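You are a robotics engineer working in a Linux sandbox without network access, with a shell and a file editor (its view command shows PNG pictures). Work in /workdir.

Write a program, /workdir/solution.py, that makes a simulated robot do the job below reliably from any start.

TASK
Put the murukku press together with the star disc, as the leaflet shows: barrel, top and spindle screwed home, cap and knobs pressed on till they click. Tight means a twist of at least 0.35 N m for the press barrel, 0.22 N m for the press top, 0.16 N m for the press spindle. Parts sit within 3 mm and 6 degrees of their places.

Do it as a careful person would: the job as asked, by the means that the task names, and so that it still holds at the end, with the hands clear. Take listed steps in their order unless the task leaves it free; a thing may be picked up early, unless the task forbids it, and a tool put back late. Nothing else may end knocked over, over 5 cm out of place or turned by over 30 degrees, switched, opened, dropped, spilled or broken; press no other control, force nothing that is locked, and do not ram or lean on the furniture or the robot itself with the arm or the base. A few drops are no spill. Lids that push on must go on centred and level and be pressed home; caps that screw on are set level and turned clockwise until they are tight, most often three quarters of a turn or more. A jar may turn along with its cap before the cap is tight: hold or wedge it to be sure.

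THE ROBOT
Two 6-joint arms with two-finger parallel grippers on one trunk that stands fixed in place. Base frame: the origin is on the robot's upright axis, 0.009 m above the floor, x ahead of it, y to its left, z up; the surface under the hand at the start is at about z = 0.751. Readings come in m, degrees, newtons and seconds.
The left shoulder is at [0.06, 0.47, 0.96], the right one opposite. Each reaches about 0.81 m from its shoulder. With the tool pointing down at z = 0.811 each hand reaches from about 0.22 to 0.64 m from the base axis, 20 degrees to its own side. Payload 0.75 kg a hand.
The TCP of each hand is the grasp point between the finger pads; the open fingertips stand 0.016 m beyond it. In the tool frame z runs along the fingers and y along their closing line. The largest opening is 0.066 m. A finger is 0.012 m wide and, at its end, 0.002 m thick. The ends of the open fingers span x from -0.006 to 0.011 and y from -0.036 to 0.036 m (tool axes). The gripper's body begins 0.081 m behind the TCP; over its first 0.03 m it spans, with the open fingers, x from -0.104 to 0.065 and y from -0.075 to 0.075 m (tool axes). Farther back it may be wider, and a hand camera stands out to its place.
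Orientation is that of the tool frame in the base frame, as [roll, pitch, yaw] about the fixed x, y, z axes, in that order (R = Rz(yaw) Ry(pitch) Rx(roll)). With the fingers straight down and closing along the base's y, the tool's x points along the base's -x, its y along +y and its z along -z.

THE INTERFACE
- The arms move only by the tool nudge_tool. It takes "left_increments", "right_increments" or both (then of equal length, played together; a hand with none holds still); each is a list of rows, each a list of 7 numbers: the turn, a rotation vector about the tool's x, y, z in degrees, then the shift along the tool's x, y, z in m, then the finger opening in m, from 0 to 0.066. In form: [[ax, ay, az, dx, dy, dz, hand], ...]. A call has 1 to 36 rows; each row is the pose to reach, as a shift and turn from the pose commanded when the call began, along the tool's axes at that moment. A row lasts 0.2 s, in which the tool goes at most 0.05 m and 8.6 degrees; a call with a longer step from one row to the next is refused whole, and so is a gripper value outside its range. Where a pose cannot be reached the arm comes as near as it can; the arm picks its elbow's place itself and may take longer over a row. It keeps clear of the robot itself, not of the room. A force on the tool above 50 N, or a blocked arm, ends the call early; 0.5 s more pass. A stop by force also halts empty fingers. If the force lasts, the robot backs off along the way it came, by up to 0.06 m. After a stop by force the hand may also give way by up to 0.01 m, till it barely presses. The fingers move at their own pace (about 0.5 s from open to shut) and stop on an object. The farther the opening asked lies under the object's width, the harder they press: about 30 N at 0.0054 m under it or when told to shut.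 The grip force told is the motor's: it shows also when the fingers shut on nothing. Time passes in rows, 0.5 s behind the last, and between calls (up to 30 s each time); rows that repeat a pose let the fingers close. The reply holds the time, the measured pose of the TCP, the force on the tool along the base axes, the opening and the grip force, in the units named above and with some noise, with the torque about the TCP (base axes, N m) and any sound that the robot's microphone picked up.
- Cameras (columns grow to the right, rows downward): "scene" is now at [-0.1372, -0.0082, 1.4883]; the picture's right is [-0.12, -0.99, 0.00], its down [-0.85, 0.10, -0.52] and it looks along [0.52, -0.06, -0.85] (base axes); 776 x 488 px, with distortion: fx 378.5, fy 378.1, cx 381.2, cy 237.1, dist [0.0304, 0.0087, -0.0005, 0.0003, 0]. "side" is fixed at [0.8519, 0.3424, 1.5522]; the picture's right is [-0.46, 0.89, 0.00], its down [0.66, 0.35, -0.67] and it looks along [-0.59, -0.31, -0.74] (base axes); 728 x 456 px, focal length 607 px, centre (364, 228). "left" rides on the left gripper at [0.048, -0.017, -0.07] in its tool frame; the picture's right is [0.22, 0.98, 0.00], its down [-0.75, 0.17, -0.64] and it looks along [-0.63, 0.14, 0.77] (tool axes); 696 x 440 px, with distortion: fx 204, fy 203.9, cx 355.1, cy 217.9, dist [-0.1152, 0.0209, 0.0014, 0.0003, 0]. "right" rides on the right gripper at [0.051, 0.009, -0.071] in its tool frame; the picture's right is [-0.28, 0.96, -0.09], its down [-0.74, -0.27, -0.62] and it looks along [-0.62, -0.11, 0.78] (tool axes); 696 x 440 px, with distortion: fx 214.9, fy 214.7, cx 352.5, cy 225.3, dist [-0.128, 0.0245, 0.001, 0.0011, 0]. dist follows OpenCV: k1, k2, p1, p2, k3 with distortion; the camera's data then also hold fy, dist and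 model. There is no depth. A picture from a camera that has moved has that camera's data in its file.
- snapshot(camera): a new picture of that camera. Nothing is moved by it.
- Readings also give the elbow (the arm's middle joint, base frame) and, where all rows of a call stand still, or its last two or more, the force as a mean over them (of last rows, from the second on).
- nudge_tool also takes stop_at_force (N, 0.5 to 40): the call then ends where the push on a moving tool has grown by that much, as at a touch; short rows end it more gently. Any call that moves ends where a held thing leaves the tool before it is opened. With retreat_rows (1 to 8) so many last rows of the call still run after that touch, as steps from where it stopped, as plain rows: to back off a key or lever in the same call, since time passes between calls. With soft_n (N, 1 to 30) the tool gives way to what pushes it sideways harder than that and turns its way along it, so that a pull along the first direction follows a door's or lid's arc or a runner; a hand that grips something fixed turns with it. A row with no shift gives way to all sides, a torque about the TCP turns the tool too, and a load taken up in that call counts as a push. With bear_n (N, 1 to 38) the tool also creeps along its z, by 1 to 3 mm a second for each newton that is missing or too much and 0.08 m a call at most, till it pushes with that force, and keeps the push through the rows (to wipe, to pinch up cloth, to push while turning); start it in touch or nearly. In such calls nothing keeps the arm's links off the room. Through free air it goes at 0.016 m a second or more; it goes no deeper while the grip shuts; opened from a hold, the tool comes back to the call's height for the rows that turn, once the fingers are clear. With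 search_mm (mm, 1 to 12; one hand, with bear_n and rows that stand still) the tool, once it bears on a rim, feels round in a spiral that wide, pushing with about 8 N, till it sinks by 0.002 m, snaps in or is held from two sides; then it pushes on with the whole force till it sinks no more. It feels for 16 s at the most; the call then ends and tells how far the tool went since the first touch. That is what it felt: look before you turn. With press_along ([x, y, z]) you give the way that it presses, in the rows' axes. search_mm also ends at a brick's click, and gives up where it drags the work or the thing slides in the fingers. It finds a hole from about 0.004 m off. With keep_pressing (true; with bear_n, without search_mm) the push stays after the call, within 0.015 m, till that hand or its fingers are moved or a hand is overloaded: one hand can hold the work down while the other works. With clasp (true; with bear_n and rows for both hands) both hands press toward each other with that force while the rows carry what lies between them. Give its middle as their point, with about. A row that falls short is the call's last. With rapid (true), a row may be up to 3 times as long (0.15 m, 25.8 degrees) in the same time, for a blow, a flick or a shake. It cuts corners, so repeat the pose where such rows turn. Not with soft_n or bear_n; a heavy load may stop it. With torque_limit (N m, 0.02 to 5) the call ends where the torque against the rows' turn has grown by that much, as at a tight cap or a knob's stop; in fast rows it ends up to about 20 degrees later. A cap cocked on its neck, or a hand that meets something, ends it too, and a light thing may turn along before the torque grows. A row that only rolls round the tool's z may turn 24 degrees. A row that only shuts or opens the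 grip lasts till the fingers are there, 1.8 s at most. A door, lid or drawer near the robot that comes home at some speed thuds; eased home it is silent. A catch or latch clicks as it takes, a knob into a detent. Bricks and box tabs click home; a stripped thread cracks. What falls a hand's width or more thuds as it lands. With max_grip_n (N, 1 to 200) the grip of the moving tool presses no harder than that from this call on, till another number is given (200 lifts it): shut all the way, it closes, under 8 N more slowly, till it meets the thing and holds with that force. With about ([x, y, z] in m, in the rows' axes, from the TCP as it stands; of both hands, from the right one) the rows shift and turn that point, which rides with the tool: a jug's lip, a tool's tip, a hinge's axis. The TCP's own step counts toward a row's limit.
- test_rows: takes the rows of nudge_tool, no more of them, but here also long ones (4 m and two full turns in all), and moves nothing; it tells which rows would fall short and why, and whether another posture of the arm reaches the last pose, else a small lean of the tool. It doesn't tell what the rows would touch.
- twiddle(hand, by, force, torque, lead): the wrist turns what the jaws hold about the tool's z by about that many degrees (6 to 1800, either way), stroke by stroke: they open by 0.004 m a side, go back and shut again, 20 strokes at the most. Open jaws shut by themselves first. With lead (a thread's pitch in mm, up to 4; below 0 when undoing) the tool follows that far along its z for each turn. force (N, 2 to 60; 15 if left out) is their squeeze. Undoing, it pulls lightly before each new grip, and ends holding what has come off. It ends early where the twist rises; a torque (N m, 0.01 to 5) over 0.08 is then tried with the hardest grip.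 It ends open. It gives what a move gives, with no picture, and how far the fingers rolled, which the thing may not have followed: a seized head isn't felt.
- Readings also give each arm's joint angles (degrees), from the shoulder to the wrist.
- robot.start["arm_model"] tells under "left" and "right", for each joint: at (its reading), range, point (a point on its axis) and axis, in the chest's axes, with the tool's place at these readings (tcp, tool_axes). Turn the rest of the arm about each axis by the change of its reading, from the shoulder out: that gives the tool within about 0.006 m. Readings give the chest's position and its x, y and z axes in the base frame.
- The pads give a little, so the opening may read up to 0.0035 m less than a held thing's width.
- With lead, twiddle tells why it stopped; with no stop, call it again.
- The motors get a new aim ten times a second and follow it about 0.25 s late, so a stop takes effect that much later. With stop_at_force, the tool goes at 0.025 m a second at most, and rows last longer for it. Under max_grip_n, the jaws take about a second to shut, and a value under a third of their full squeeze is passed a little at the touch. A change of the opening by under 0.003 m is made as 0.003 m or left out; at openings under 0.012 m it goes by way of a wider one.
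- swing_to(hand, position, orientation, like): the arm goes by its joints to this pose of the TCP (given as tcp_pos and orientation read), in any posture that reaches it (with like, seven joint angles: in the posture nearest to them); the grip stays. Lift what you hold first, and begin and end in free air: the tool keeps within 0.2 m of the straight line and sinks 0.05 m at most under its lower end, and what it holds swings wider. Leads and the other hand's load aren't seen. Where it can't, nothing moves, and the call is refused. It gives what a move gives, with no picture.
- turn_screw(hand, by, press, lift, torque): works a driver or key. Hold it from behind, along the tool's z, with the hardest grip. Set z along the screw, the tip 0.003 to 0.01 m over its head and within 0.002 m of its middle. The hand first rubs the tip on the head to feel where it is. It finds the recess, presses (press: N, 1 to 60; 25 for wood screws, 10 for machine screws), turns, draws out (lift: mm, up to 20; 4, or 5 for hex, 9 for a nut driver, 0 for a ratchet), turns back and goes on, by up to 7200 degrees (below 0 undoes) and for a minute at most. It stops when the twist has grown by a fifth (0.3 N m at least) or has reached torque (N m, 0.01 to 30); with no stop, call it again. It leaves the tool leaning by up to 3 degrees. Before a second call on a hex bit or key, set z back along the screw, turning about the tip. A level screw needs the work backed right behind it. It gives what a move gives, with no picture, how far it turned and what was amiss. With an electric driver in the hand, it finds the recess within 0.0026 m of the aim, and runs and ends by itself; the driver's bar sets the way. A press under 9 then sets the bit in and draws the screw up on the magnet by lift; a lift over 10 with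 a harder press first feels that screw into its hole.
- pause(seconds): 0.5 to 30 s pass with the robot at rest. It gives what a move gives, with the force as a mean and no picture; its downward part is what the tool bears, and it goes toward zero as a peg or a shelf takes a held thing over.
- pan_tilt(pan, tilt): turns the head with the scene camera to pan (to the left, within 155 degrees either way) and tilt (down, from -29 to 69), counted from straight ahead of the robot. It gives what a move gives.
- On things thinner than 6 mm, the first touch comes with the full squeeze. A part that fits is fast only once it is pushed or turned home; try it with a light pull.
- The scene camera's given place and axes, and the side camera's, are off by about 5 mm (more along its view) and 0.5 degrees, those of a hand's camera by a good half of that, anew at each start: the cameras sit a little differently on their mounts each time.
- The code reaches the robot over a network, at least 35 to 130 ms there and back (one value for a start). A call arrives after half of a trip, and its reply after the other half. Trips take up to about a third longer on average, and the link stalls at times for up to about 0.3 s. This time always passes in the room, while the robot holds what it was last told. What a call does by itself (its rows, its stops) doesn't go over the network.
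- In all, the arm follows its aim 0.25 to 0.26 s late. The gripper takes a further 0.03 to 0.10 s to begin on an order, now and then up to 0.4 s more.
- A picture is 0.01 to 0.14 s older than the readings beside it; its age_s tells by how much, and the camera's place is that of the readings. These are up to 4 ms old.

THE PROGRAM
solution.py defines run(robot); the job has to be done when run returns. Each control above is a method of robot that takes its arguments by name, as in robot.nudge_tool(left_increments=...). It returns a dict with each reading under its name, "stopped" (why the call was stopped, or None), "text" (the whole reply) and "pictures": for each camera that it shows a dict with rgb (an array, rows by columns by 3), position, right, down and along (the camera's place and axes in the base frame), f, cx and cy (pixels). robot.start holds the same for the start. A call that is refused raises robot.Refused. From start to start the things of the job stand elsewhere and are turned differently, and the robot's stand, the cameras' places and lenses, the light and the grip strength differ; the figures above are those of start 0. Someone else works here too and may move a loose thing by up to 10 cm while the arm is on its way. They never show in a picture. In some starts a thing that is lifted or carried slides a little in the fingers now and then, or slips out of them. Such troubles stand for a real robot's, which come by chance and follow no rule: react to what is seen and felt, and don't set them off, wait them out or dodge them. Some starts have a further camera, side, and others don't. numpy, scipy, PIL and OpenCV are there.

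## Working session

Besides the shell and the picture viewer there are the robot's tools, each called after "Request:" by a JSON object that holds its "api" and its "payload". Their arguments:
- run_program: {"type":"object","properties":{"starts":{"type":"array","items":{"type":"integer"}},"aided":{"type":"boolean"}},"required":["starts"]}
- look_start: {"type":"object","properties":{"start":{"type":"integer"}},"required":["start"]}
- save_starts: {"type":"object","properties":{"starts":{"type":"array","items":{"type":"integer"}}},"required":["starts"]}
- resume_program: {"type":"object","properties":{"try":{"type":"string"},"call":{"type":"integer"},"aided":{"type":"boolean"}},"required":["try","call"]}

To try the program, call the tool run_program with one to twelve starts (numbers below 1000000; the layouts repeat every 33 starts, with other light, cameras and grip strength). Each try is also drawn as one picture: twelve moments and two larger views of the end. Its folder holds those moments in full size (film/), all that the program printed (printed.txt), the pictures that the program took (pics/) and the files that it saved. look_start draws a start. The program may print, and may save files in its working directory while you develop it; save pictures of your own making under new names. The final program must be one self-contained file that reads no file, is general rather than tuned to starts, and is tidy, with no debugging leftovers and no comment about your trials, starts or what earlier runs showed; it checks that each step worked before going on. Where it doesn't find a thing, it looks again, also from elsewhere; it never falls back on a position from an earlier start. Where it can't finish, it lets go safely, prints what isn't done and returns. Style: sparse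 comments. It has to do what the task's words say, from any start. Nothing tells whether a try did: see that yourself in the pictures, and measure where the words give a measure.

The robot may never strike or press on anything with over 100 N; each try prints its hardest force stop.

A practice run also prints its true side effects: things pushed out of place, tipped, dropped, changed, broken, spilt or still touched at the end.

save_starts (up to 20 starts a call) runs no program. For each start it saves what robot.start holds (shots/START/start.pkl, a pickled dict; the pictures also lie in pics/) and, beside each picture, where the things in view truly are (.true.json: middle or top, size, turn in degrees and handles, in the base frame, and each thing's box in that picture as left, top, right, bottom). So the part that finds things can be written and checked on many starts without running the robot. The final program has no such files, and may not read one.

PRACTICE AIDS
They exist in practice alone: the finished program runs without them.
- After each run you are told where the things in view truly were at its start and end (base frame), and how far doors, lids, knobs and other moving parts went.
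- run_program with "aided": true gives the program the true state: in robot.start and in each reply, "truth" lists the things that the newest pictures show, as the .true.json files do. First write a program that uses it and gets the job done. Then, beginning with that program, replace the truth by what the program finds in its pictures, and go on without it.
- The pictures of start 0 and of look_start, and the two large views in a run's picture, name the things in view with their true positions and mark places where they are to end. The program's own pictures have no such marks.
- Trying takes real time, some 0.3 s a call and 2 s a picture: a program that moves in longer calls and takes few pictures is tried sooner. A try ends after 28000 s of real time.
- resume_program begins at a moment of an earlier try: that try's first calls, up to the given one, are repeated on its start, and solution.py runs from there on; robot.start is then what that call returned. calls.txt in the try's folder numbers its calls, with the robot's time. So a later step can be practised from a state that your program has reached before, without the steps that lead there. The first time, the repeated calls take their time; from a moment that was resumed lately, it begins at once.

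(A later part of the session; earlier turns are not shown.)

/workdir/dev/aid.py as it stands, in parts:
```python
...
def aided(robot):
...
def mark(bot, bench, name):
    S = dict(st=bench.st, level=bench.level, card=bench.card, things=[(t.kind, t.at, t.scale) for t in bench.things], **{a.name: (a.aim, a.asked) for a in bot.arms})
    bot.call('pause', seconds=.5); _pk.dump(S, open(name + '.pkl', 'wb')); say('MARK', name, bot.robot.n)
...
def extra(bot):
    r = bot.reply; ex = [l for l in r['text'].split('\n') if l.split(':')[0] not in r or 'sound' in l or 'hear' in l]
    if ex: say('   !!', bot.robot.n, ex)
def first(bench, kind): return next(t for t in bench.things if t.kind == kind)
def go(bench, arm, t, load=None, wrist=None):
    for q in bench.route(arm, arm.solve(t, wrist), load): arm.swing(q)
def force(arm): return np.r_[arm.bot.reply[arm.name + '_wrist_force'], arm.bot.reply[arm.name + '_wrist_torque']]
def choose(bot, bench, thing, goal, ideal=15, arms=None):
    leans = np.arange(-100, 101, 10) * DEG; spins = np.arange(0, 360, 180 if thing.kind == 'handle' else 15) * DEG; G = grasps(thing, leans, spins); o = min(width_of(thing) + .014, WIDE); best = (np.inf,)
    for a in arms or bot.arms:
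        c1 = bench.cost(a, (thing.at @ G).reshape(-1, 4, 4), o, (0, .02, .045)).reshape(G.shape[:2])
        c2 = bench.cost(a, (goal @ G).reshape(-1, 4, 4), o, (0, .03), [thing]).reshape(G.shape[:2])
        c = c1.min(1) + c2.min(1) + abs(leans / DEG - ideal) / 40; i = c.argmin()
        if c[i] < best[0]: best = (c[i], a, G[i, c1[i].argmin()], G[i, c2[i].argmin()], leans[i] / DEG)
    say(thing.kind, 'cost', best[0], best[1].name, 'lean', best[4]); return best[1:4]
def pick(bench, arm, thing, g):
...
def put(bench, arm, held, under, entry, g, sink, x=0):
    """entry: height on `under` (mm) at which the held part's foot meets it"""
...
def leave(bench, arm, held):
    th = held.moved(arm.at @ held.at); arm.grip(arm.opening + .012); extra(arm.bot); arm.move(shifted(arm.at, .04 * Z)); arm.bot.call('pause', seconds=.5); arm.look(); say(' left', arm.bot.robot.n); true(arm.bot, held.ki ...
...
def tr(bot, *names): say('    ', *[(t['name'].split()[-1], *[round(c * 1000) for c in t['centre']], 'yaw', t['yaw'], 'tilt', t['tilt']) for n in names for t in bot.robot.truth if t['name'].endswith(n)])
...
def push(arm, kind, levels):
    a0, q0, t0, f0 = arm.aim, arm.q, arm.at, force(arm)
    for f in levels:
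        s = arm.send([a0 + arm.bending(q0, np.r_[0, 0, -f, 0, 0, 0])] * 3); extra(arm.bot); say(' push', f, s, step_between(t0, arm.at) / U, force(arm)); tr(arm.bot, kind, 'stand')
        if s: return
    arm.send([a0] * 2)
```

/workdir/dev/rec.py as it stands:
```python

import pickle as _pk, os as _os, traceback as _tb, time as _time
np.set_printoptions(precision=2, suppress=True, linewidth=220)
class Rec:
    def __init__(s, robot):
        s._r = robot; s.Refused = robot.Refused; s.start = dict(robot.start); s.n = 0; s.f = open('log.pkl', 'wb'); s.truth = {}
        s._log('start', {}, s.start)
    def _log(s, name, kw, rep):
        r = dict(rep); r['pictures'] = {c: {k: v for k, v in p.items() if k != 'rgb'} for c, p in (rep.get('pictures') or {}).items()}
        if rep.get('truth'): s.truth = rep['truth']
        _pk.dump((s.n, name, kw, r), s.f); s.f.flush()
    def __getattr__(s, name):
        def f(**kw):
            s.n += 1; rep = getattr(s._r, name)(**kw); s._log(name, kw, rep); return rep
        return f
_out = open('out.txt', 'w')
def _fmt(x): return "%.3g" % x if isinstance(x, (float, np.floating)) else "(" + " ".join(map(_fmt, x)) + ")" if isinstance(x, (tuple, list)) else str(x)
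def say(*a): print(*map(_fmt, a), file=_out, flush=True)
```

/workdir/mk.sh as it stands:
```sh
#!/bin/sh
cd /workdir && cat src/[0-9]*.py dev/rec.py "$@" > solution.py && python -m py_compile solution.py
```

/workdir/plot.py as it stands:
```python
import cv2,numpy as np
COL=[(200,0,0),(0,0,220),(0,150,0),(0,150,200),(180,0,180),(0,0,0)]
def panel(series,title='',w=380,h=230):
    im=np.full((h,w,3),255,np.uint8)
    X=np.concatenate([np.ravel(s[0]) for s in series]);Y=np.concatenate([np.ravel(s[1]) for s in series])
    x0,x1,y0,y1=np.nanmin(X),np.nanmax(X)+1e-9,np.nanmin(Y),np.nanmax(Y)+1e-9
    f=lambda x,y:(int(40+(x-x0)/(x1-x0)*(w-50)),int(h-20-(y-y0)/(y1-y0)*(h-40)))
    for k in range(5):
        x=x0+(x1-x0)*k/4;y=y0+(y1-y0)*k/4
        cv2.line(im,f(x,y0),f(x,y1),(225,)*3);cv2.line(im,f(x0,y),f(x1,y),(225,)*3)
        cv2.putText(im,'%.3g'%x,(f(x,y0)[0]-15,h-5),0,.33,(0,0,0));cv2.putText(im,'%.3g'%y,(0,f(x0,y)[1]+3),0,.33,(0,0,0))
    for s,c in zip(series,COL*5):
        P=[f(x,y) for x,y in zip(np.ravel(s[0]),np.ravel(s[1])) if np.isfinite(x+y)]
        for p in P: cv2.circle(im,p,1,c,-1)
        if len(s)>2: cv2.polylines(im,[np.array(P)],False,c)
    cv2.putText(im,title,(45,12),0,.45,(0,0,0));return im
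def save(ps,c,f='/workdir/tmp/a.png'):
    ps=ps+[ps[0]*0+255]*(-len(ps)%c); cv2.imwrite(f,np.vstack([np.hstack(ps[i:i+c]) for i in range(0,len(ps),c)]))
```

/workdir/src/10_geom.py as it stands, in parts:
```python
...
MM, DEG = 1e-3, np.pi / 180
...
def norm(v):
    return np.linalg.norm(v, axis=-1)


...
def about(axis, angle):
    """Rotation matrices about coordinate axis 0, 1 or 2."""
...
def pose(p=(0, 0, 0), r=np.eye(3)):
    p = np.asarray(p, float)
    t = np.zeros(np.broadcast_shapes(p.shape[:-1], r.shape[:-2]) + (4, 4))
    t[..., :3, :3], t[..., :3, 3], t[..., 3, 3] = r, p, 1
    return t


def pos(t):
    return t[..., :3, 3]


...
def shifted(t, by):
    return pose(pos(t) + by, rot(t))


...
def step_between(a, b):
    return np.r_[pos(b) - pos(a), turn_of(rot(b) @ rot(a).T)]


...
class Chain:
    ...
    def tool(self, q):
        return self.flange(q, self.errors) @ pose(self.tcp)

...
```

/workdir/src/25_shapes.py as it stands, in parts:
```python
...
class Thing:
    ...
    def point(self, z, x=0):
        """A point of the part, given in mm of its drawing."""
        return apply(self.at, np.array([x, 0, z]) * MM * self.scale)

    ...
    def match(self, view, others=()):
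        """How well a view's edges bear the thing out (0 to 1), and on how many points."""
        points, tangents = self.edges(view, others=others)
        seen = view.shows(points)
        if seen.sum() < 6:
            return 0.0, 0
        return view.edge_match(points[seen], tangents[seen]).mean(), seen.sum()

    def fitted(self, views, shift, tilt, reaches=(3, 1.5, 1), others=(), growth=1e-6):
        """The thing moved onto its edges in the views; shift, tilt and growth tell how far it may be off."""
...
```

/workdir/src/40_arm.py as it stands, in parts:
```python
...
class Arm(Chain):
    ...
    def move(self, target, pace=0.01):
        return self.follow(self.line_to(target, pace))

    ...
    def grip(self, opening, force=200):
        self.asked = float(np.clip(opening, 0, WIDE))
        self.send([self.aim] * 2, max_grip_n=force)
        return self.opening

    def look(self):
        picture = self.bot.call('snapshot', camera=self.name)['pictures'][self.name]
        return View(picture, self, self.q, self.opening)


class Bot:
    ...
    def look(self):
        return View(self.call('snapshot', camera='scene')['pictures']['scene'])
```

View /workdir/tmp/a.png

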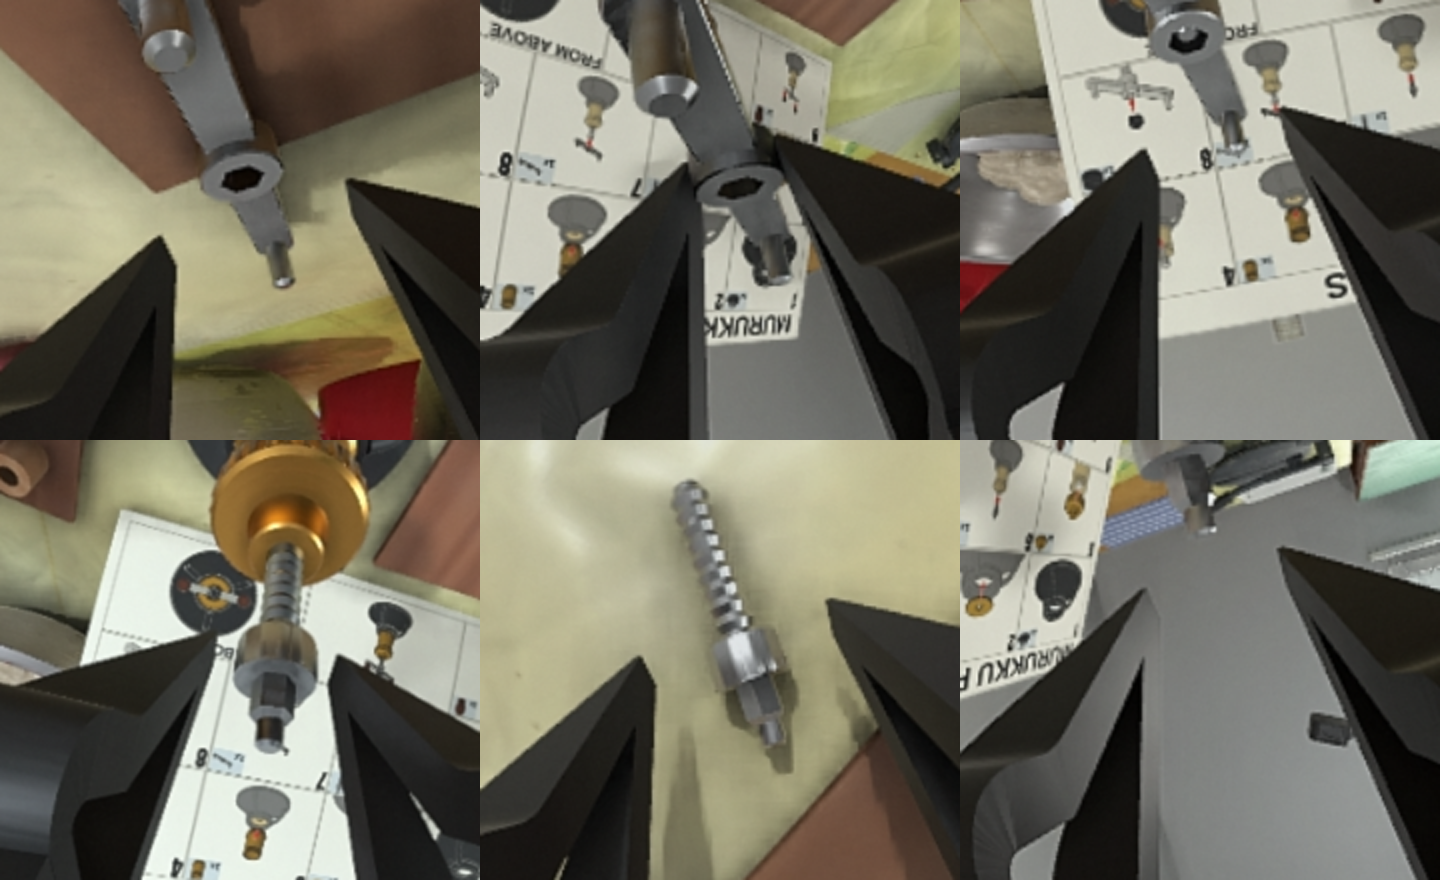

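```bash
cd /workdir && cp runs/023_start2/handle.pkl tmp/resume.pkl; cat > dev/e10.py <<'E'
def run(robot):
    robot, bot, bench = aided(robot); sp = first(bench, 'spindle'); h = first(bench, 'handle'); arm = bot.arms[1]
    t = shifted(arm.at, -.04 * Z); t = pose(pos(h.at), about(2, 10 * DEG)) @ pose(-pos(h.at)) @ t; arm.move(t); arm.grip(0); t = arm.at; tr(bot, 'handle')
    for d in (3, 6, 9, 12):
        arm.move(shifted(t, -d * MM * Z), 1.5 * MM); say(d, step_between(t, arm.at) / U, force(arm)); tr(bot, 'handle'); extra(bot)
        if pos(arm.at)[2] - pos(t)[2] > (4 - d) * MM: break
    push(arm, 'handle', (5, 10, 15, 20)); arm.grip(.04); arm.move(shifted(arm.at, .04 * Z)); v = arm.look()
    T = {t['name']: t for t in robot.truth}; h.at = pose(np.r_[pos(h.at)[:2], T['cross handle']['foot_top_z'][0]], about(2, T['cross handle']['yaw'] * DEG)); h.at = h.fitted([v], MM, np.array([.2, .2, 1]) * DEG).at; say(h.match(v)); mark(bot, bench, 'handle2')
    cap = first(bench, 'cap'); arm, g1, g2 = choose(bot, bench, cap, pose(h.point(20)), 20)
    held = put(bench, arm, pick(bench, arm, cap, g1), h, 20, g2, 10); push(arm, 'cap', (5, 10, 15, 20, 25, 30)); leave(bench, arm, held); go(bench, arm, arm.tool(arm.park)); mark(bot, bench, 'cap')
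    k = first(bench, 'knob'); arm, g1, g2 = choose(bot, bench, k, pose(h.point(24, -53.1)), 45)
    held = put(bench, arm, pick(bench, arm, k, g1), h, 24, g2, 19, -53.1); push(arm, 'knob', (5, 10, 15, 20, 25, 30)); leave(bench, arm, held); go(bench, arm, arm.tool(arm.park)); mark(bot, bench, 'knob')
E
./mk.sh dev/aid.py dev/e10.py
```

```text
(no output)
```

Request:
{"api": "resume_program", "payload": {"try": "023_start2", "call": 515, "aided": true}}

```text
start 2: the program ran to its end; ended at 1023 s after 99 calls; force stops 1, the hardest at 56 N; side effects: none; picture: runs/024_start2/film.png
truly, at the start (base frame, m): press stand middle [0.43, 0.033, 0.804], turned -79.0 degrees; star disc middle [0.346, 0.22, 0.786], turned -72.0 degrees; press piston middle [0.436, 0.278, 0.811], turned 55.0 degrees; cross handle middle [0.559, -0.28, 0.786], turned -8.0 degrees; press barrel middle [0.373, 0.413, 0.793], turned 32.0 degrees; press top middle [0.445, 0.168, 0.791], turned -19.0 degrees; press spindle middle [0.437, -0.359, 0.776], turned 157.0 degrees; spindle cap middle [0.344, -0.042, 0.772], turned 151.0 degrees; wooden knob middle [0.33, 0.07, 0.778], turned 172.0 degrees; wooden knob middle [0.561, -0.172, 0.786], turned -122.0 degrees; pinhole disc middle [0.334, 0.288, 0.786], turned -80.0 degrees; disc board middle [0.393, 0.225, 0.776], turned -80.0 degrees; ribbon disc middle [0.359, 0.145, 0.786], turned -80.0 degrees; murukku leaflet middle [0.607, 0.163, 0.899], turned -81.0 degrees; spindle board middle [0.483, -0.198, 0.785], turned -92.0 degrees
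truly, at the end (base frame, m): press stand middle [0.42, 0.025, 0.804], turned -98.0 degrees; cross handle middle [0.42, 0.025, 0.975], turned 29.0 degrees; press barrel middle [0.42, 0.025, 0.868], turned -169.0 degrees; press top middle [0.42, 0.025, 0.91], turned 147.0 degrees; press spindle middle [0.42, 0.025, 0.943], turned -150.0 degrees; spindle cap middle [0.42, 0.025, 0.983], turned -132.0 degrees; wooden knob middle [0.375, 0.0, 0.987], turned 155.0 degrees; wooden knob middle [0.563, -0.173, 0.785], turned -33.0 degrees; press lever middle [0.396, 0.69, 0.834], turned to -0.0 degrees (shut 0.0, open 140.0); press plate middle [0.361, 0.685, 0.8], turned to -0.0 degrees (shut 0.0, open 112.0); puri press middle [0.36, 0.686, 0.8], turned -83.0 degrees; pinhole disc middle [0.334, 0.288, 0.786], turned -80.0 degrees; disc board middle [0.393, 0.225, 0.776], turned -80.0 degrees
truly, parts that move: press lever turns from 0 (shut) to 140 (open) degrees: -0 at the start, -0 to -0 on the way, -0 at the end; press plate turns from 0 (shut) to 112 (open) degrees: -0 at the start, -0 to -0 on the way, -0 at the end
```

```bash
cd /workdir && cat runs/024*/out.txt | sed 's/  */ /g; s/(stand 420 25 804 yaw -98 tilt 0)//; s/(knob 563[^)]*)//' | grep -v 'miss'; tail -1 runs/024*/calls.txt
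```

```text
 (handle 421 25 984 yaw 21 tilt 1)
3 [ 0.26 0.05 -0.08 0.27 -0.19 0.04] [-0.8 -0.4 2.2 0.22 -0.05 0.12]
 (handle 421 25 984 yaw 21 tilt 1)
6 [ 1.03 1.07 0.03 0.61 -0.89 0.33] [ 2.8 6. 14.8 -0.26 0.24 0.01]
 (handle 422 26 984 yaw 21 tilt 1)
 push 5 None [-0.51 -0.89 -0.4 0.06 0.62 -0.3 ] [ 6.5 8.7 18.8 -0.29 -0.06 0.02]
 (handle 421 25 984 yaw 21 tilt 2) 
 push 10 None [-1.15 -1.52 -2.23 0.33 1.33 -0.48] [10.1 12.6 23.1 -0.27 -0.2 0.02]
 (handle 421 25 984 yaw 20 tilt 1) 
 push 15 None [-3.95 -3.38 -8.24 0.19 3.39 -1.11] [ 4. 0.5 20.7 0.21 -0.44 0.09]
 (handle 418 23 984 yaw 12 tilt 12) 
 push 20 None [ -7.35 -5.64 -14.55 0.08 5.26 -1.56] [ 4.8 1.7 26.5 0.14 -0.55 0.04]
 (handle 418 24 985 yaw 23 tilt 10) 
(0.492 295)
MARK handle2 13
cap cost 1.78 right lean 30
 refit [ 1.23 -0.84 -1. ] (0.786 63)
 at True [-0.06 0.88 -0.45]
 grip 0.0163 0.0172 33.1
 inhand 29 [-0.48 -0.19 0.04] [ 0.16 -1.71 -0.09] (0.576 40) (0.75 39)
 inhand 39 [ 0.4 -0.29 0.68] [ 0.08 -0.32 -0.04] (0.327 39) (0.795 40)
 under 39 [-0.06 -0.02 -0.14] (0.468 296)
 sink -2 None [-0.05 -0. 0.96] [10.6 14.3 4.1 -0.25 0.11 0. ]
 (cap 419 23 991 yaw -135 tilt 2) 
 sink 1 None [ 0.23 -0.13 -1.83] [12.3 14.3 3.4 -0.26 0.11 0.03]
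 (cap 419 23 988 yaw -135 tilt 2) 
 sink 4 None [ 0.36 0.08 -1.9 ] [10.4 13.8 3.7 -0.26 0.09 0.02]
 (cap 420 23 988 yaw -135 tilt 1) 
 sink 7 None [ 1.37 0.84 -2.54] [ 2.2 3.9 6. -0.15 0.05 -0.01]
 (cap 420 24 988 yaw -135 tilt 1) 
 sink 10 None [ 0.92 1.51 -7.41] [ 2.5 1. 4.9 -0.15 0.02 0.01]
 (cap 420 25 983 yaw -135 tilt 1) 
 push 5 None [-0.09 -0.08 -0.25 -0.22 -0.23 0.07] [ 1.2 0.1 8.1 0.4 -0.34 -0.1 ]
 (cap 420 25 982 yaw -135 tilt 1) 
 !! 47 (heard: snap)
 push 10 None [ 0.12 -0.25 -1.33 -0.44 -0.34 0.18] [11.3 14.3 19.9 0.14 -0.08 -0.02]
 (cap 420 25 982 yaw -135 tilt 0) 
 push 15 None [ 0.07 -1.72 -1.84 -1.02 -0.73 0.23] [ 9.4 11.4 23. 0.48 -0.39 -0.04]
 (cap 420 24 982 yaw -135 tilt 1) 
 push 20 None [-0.24 -2.14 -2.94 -1.15 -0.65 0.28] [18.8 24.1 35.4 0.13 -0.11 -0.02]
 (cap 420 24 982 yaw -135 tilt 1) 
 push 25 None [-0.41 -2.62 -2.98 -1.44 -0.8 0.22] [13.2 18.6 38.3 0.64 -0.44 -0.06]
 (cap 420 23 982 yaw -135 tilt 1) 
 !! 51 (heard: pop)
 push 30 stopped in row 3 (right hand): the force on the tool passed its limit at 56 N (the readings are from after the stop); the commanded pose is now the measured one [-0.62 -2.42 -1.17 -1.31 -0.96 0.14] [ 6.1 8.3 0.6 -0.13 0.09 0. ]
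 (cap 420 23 983 yaw -135 tilt 2) 
 left 55
 true spindle cap (0.42 0.025 0.983) yaw -135 tilt 0
 true press stand (0.42 0.025 0.804) yaw -98 tilt 0
MARK cap 57
knob cost 1.55 left lean 50
 refit [-1.72 -0.32 -0.77] (0.666 93)
 at True [-0.15 -0.47 -0.25]
 grip 0.0209 0.0223 33.3
 inhand 69 [0.02 0.46 0.35] [ 0.28 4.2 -0.36] (0.573 96) (0.771 97)
 inhand 79 [-0.4 -0.14 0.12] [ 0. 0.21 -0. ] (0.709 97) (0.773 96)
 under 79 [-0.21 -0. 0.14] (0.441 292)
 sink -2 None [ 0.38 -0.58 1.41] [ 0.4 -0.5 3.2 0.03 0. 0.04]
 (knob 374 -1 1005 yaw 154 tilt 4)  
 sink 1 None [-0.07 -0.71 -1.12] [ 0.7 -2.4 4.3 0.11 0.06 0.24]
 (knob 374 -1 1002 yaw 154 tilt 3)  
 sink 4 None [ 0.49 -0.23 -3.65] [ 0.1 -3.2 4.3 0.14 0.02 0.22]
 (knob 374 -1 999 yaw 153 tilt 3)  
 sink 7 None [ 0.38 -0.48 -6.2 ] [ 1.5 -2. 3.4 0.09 0.09 0.12]
 (knob 374 -1 997 yaw 154 tilt 3)  
 sink 10 None [ 0.36 0.14 -9.44] [ 0.9 -2.4 3.3 0.15 0.03 0.25]
 (knob 374 -1 993 yaw 154 tilt 3)  
 sink 13 None [ 0.35 -0.17 -12.49] [ 0.8 -2.8 4.3 0.15 0.04 0.22]
 (knob 374 -1 990 yaw 154 tilt 3)  
 sink 16 None [ 0.33 0.08 -15.74] [ 1.1 -2.4 3.1 0.15 0.05 0.23]
 (knob 374 -1 987 yaw 154 tilt 4)  
 sink 19 None [ 0.32 -0.34 -17.34] [ 0.9 -2.6 4.5 0.12 0.04 0.22]
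 (knob 374 -1 986 yaw 154 tilt 4)  
 push 5 None [-0.74 0.9 -1.9 -0.66 0.92 0.68] [ 2.5 -0.9 14.2 0.03 -0.29 -0.05]
 (knob 373 0 984 yaw 154 tilt 4)  
 !! 90 (heard: snap)
 push 10 None [-5.7 1.23 -4.61 -1.4 3.2 1.06] [ 2.3 -3.8 23.4 0.32 -0.41 0.11]
 (knob 368 0 983 yaw 155 tilt 6)  (stand 419 25 805 yaw -98 tilt 2)
 push 15 None [-12.33 1.72 -14.31 -2.64 6.46 2.46] [ 3.1 -4.1 25.8 -0.06 -0.37 -0.05]
 (knob 362 1 982 yaw 155 tilt 8)  (stand 418 25 806 yaw -98 tilt 3)
 push 20 stopped in row 3 (left hand): the held thing left the tool; the commanded pose is now the measured one [-27.82 10.19 -69.44 0.25 13.83 5.38] [-0.1 5. -1.5 -0.2 -0.08 -0.18]
 (knob 375 0 987 yaw 155 tilt 0)  
 left 96
 true wooden knob (0.375 0 0.987) yaw 155 tilt 0
 true wooden knob (0.563 -0.173 0.785) yaw -33 tilt 90
 true press stand (0.42 0.025 0.804) yaw -98 tilt 0
MARK knob 99
614 1022.5 s pause
```

```bash
cd /workdir && python - <<'E'
from lib import *
import collections
tl=collections.defaultdict(list)
for s in range(20):
    T=truth_of(s); d={t['name']:t for t in T}; sc=d['press stand']['size'][0]/.15
    for t in T: tl[t['name'].split()[-1]].append(t['tilt'])
    ds=sorted([t['centre'][:2] for t in T if t['name'].endswith('disc')],key=lambda c:c[1]); lf=d['murukku leaflet']
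    print(s,'%.2f'%sc,'tray',np.round(np.array(d['disc board']['size'][:2])/sc/MM),d['disc board']['yaw'],'span %.0f'%(norm(np.subtract(ds[0],ds[-1]))/MM/sc),'board',np.round(np.array(d['spindle board']['size'][:2])/sc/MM),d['spindle board']['yaw'],'card',lf['centre'][:2],lf['yaw'],[ (t['centre'][:2],t['size']) for t in T if 'bowl' in t['name']])
for k,v in tl.items():
    if any(v): print(k,sorted(v))
E
```

```text
0 1.01 tray [232. 189.] -92.0 span 162 board [220. 180.] -94.0 card [0.6, 0.104] -90.0 []
1 1.05 tray [201. 164.] -95.0 span 141 board [220. 180.] -99.0 card [0.624, 0.166] -92.0 []
2 0.98 tray [210. 174.] -80.0 span 148 board [220. 181.] -92.0 card [0.607, 0.163] -81.0 []
3 1.01 tray [207. 170.] -95.0 span 145 board [221. 181.] -100.0 card [0.618, 0.046] -95.0 []
4 1.01 tray [231. 172.] -83.0 span 162 board [220. 180.] -74.0 card [0.686, 0.012] -82.0 []
5 0.94 tray [224. 184.] -82.0 span 157 board [220. 180.] -86.0 card [0.632, 0.047] -82.0 []
6 1.01 tray [230. 189.] -95.0 span 161 board [221. 181.] -96.0 card [0.617, 0.128] -95.0 [([0.741, -0.196], [0.339, 0.339, 0.114])]
7 0.97 tray [217. 176.] -87.0 span 151 board [220. 181.] -85.0 card [0.619, 0.101] -88.0 []
8 0.99 tray [220. 190.] -101.0 span 155 board [219. 180.] -111.0 card [0.598, -0.041] -101.0 [([0.69, -0.376], [0.375, 0.375, 0.118])]
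9 1.01 tray [236. 180.] -90.0 span 166 board [221. 181.] -90.0 card [0.655, 0.118] -90.0 []
10 0.98 tray [219. 178.] -78.0 span 154 board [219. 180.] -88.0 card [0.666, 0.206] -78.0 []
11 1.08 tray [205. 169.] -82.0 span 143 board [220. 180.] -80.0 card [0.581, 0.228] -80.0 []
12 1.03 tray [214. 183.] -86.0 span 149 board [220. 180.] -81.0 card [0.629, 0.172] -84.0 []
13 0.99 tray [217. 173.] -100.0 span 152 board [219. 179.] -90.0 card [0.654, -0.032] -100.0 []
14 0.97 tray [214. 193.] -96.0 span 151 board [220. 180.] -97.0 card [0.64, -0.01] -95.0 []
15 0.95 tray [245. 181.] -90.0 span 172 board [219. 179.] -98.0 card [0.617, -0.051] -91.0 []Traceback (most recent call last):
  File "<stdin>", line 7, in <module>
KeyError: 'murukku leaflet'
```

```bash
cd /workdir && ls && wc -l src/* dev/* lib.py plot.py && cat mk.sh && cat src/10_geom.py src/15_hand.py
```

```text
__pycache__
dev
exp_base.py
kin.py
lib.py
mk.sh
mont.py
off.py
pics
plot.py
runs
sfm.py
shots
solution.py
src
start0
tmp
  180 src/10_geom.py
   22 src/15_hand.py
  130 src/20_view.py
  170 src/25_shapes.py
   23 src/26_parts.py
  138 src/30_calib.py
  142 src/40_arm.py
   86 src/45_bench.py
  113 dev/aid.py
   25 dev/e1.py
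   12 dev/e10.py
   28 dev/e2.py
   23 dev/e3.py
    6 dev/e4.py
   15 dev/e5.py
    8 dev/e6.py
    5 dev/e7.py
   21 dev/e8.py
   27 dev/e9.py
   18 dev/rec.py
   25 lib.py
   18 plot.py
 1235 total
#!/bin/sh
cd /workdir && cat src/[0-9]*.py dev/rec.py "$@" > solution.py && python -m py_compile solution.py
"""Puts the murukku press together with two soft arms, by eye and by touch."""
from copy import copy
from functools import cached_property

import cv2
import numpy as np
from scipy import ndimage, sparse
from scipy.sparse.csgraph import connected_components
from scipy.spatial import ConvexHull, cKDTree
from scipy.spatial.transform import Rotation

MM, DEG = 1e-3, np.pi / 180
X, Y, Z = np.eye(3)
DOWN = np.diag([-1.0, 1.0, -1.0])
WIDE = 0.066
ROUGH_TABLE = 0.758


class Trouble(Exception):
    """A step did not work; it may be tried again."""


# ---------------------------------------------------------------- geometry

def norm(v):
    return np.linalg.norm(v, axis=-1)


def unit(v):
    return v / np.maximum(norm(v), 1e-12)[..., None]


def wrap(angle, period=2 * np.pi):
    return (angle + period / 2) % period - period / 2


def turn(vector):
    return Rotation.from_rotvec(vector).as_matrix()


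def turn_of(matrix):
    return Rotation.from_matrix(matrix).as_rotvec()


def about(axis, angle):
    """Rotation matrices about coordinate axis 0, 1 or 2."""
    angle = np.asarray(angle, float)
    i, j = (axis + 1) % 3, (axis + 2) % 3
    m = np.zeros(angle.shape + (3, 3))
    m[..., axis, axis] = 1
    m[..., i, i] = m[..., j, j] = np.cos(angle)
    m[..., j, i] = np.sin(angle)
    m[..., i, j] = -m[..., j, i]
    return m


def skew(v):
    return np.cross(np.eye(3), v[..., None, :])


def pose(p=(0, 0, 0), r=np.eye(3)):
    p = np.asarray(p, float)
    t = np.zeros(np.broadcast_shapes(p.shape[:-1], r.shape[:-2]) + (4, 4))
    t[..., :3, :3], t[..., :3, 3], t[..., 3, 3] = r, p, 1
    return t


def pos(t):
    return t[..., :3, 3]


def rot(t):
    return t[..., :3, :3]


def axis_of(t):
    return t[..., :3, 2]


def inverse(t):
    return np.linalg.inv(t)


def apply(t, points):
    """Points (n, 3) under one pose or a stack of poses."""
    return points @ np.swapaxes(rot(t), -1, -2) + (pos(t)[..., None, :] if np.ndim(points) > 1 else pos(t))


def shifted(t, by):
    return pose(pos(t) + by, rot(t))


def nudged(t, step):
    return pose(pos(t) + step[:3], turn(step[3:]) @ rot(t))


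def step_between(a, b):
    return np.r_[pos(b) - pos(a), turn_of(rot(b) @ rot(a).T)]


def grid(*axes):
    return np.stack(np.meshgrid(*axes, indexing='ij'), -1).reshape(-1, len(axes))


class Chain:
    """An arm's kinematics, as it is read and as it truly is."""
    # joint zeros, base shift, camera shift, camera tilt
    SPREAD = np.r_[np.array([0.6, 0.4, 0.6, 3, 3, 3]) * DEG, [6 * MM] * 3, [5 * MM] * 3, [0.3 * DEG] * 2]

    def __init__(self, start, name):
        model = start['arm_model'][name]
        points = np.array(model['point'])
        upper = points[3] - points[1]
        self.name = name
        self.side = 1 if name == 'left' else -1
        self.signs = np.array([-self.side, 1, 1, -self.side, 1, -self.side])
        self.shoulder = points[1] + start['chest position']
        self.upper, self.fore = norm(upper), norm(points[5] - points[3])
        self.hand = norm(model['tcp'] - points[5])
        ahead = about(2, -self.side * model['at'][0] * DEG) @ X
        self.crook = np.arctan2(upper @ ahead, upper[2]) - model['at'][1] * DEG
        self.limits = np.delete(model['range'], 2, 0) * DEG
        self.errors = np.zeros(len(self.SPREAD))
        self.tcp = np.zeros(3)

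    def links(self, q):
        """Elbow, wrist and tool pose of the faultless arm."""
        base = about(2, q[..., 0])
        fore = base @ about(1, q[..., 1] + q[..., 2])
        r = fore @ about(2, q[..., 3]) @ about(1, q[..., 4]) @ about(2, q[..., 5])
        elbow = self.shoulder + self.upper * (base @ about(1, q[..., 1] + self.crook))[..., 2]
        wrist = elbow + self.fore * fore[..., 2]
        return elbow, wrist, pose(wrist + self.hand * r[..., 2], r)

    def nominal(self, q):
        return self.links(q)[2]

    def flange(self, q, errors):
        return shifted(self.nominal(q + errors[:6]), errors[6:9])

    def tool(self, q):
        return self.flange(q, self.errors) @ pose(self.tcp)

    def camera(self, q, read, errors):
        mount = inverse(self.nominal(q)) @ read
        return self.flange(q, errors) @ nudged(mount, np.r_[errors[9:], 0])

    def jacobian(self, q):
        t = self.tool(q + np.vstack([np.zeros(6), 1e-5 * np.eye(6)]))
        return np.array([step_between(t[0], b) for b in t[1:]]).T / 1e-5

    def solve(self, t, wrist=None):
        """Joint readings that put the true tool at these poses, with the wrist bent to the given side or the easier."""
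        w = pos(t) - rot(t) @ (self.tcp + self.hand * Z) - self.errors[6:9] - self.shoulder
        a, b = self.upper, self.fore
        bend = np.arccos(np.clip((norm(w) ** 2 - a * a - b * b) / (2 * a * b), -1, 1))
        heading = np.arctan2(w[..., 1], w[..., 0])
        lift = np.arctan2(norm(w[..., :2]), w[..., 2]) - np.arctan2(b * np.sin(bend), a + b * np.cos(bend))
        m = np.swapaxes(about(2, heading) @ about(1, lift + bend), -1, -2) @ rot(t)
        down, up = (np.stack([heading, lift - self.crook, bend + self.crook,
                              np.arctan2(s * m[..., 1, 2], s * m[..., 0, 2]), s * np.arccos(np.clip(m[..., 2, 2], -1, 1)),
                              np.arctan2(s * m[..., 2, 1], -s * m[..., 2, 0])], -1) - self.errors[:6] for s in (1, -1))
        if wrist is None:
            wrist = norm(up[..., 3::2] * [1.3, 1]) - norm(down[..., 3::2] * [1.3, 1])
        return np.where(np.asarray(wrist)[..., None] >= 0, down, up)

    def slack(self, q):
        """How far the joints are from their stops, a straight elbow and a straight wrist."""
        stops = np.minimum(q - self.limits[:, 0], self.limits[:, 1] - q) - abs(self.errors[:6])
        return np.min([stops.min(-1) - 3 * DEG, q[..., 2] - self.crook - 16 * DEG, abs(q[..., 4]) - 12 * DEG], 0)

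    def joints(self, reply):
        """The joint readings, made finer with the tool's reading."""
        q = np.delete(reply[self.name + '_joint angles'], 2) * self.signs * DEG
        read = pose(reply[self.name + '_tcp_pos'],
                    Rotation.from_euler('xyz', reply[self.name + '_orientation'], degrees=True).as_matrix())
        t = self.nominal(q + np.vstack([np.zeros(6), 1e-5 * np.eye(6)]))
        weight = np.r_[[15.0] * 3, [1.0] * 3]
        j = np.array([step_between(t[0], b) * weight for b in t[1:]]).T / 1e-5
        return q + np.linalg.solve(j.T @ j + np.eye(6), j.T @ (step_between(t[0], read) * weight))


def lattice(x, y, z, radius):
    """Balls (x, y, z, radius) that fill a box given by its spans in mm."""
    centres = grid(*[np.linspace(a + 0.7 * radius, b - 0.7 * radius, max(round((b - a) / radius / 1.2), 1))
                     for a, b in (x, y, z)])
    return np.c_[centres, np.full(len(centres), radius)] * MM


# A shut finger's corners at its tip, knuckle and root, in the tool frame.
FINGER = np.array([[(-2.3, 0, 16), (8, 0, 16), (8, 2, 16), (-2.3, 2, 16)],
                   [(-27, 7, -54), (26, 7, -47), (24, 28.5, -47), (-25, 23, -54)],
                   [(-20, 7, -84), (20, 7, -84), (20, 28, -84), (-20, 28, -84)]]) * MM
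GRIPPER = np.vstack([lattice((-33, 33), (-76, 76), (-118, -81), 16), lattice((-113, -30), (-23, 23), (-140, -93), 17),
                     lattice((-32, 32), (-32, 32), (-230, -118), 30), lattice((36, 64), (-30, 30), (-84, -58), 17)])


def hand_balls(opening):
    rims = np.concatenate([FINGER, (FINGER + np.roll(FINGER, 1, 1)) / 2], 1)
    finger = np.vstack([rims[0] + share * (rims[1] - rims[0]) for share in np.linspace(0, 1, 9) ** 1.5])
    finger = np.pad(finger + opening / 2 * Y, ((0, 0), (0, 1)))
    return np.vstack([finger, finger * [1, -1, 1, 1], GRIPPER])
```

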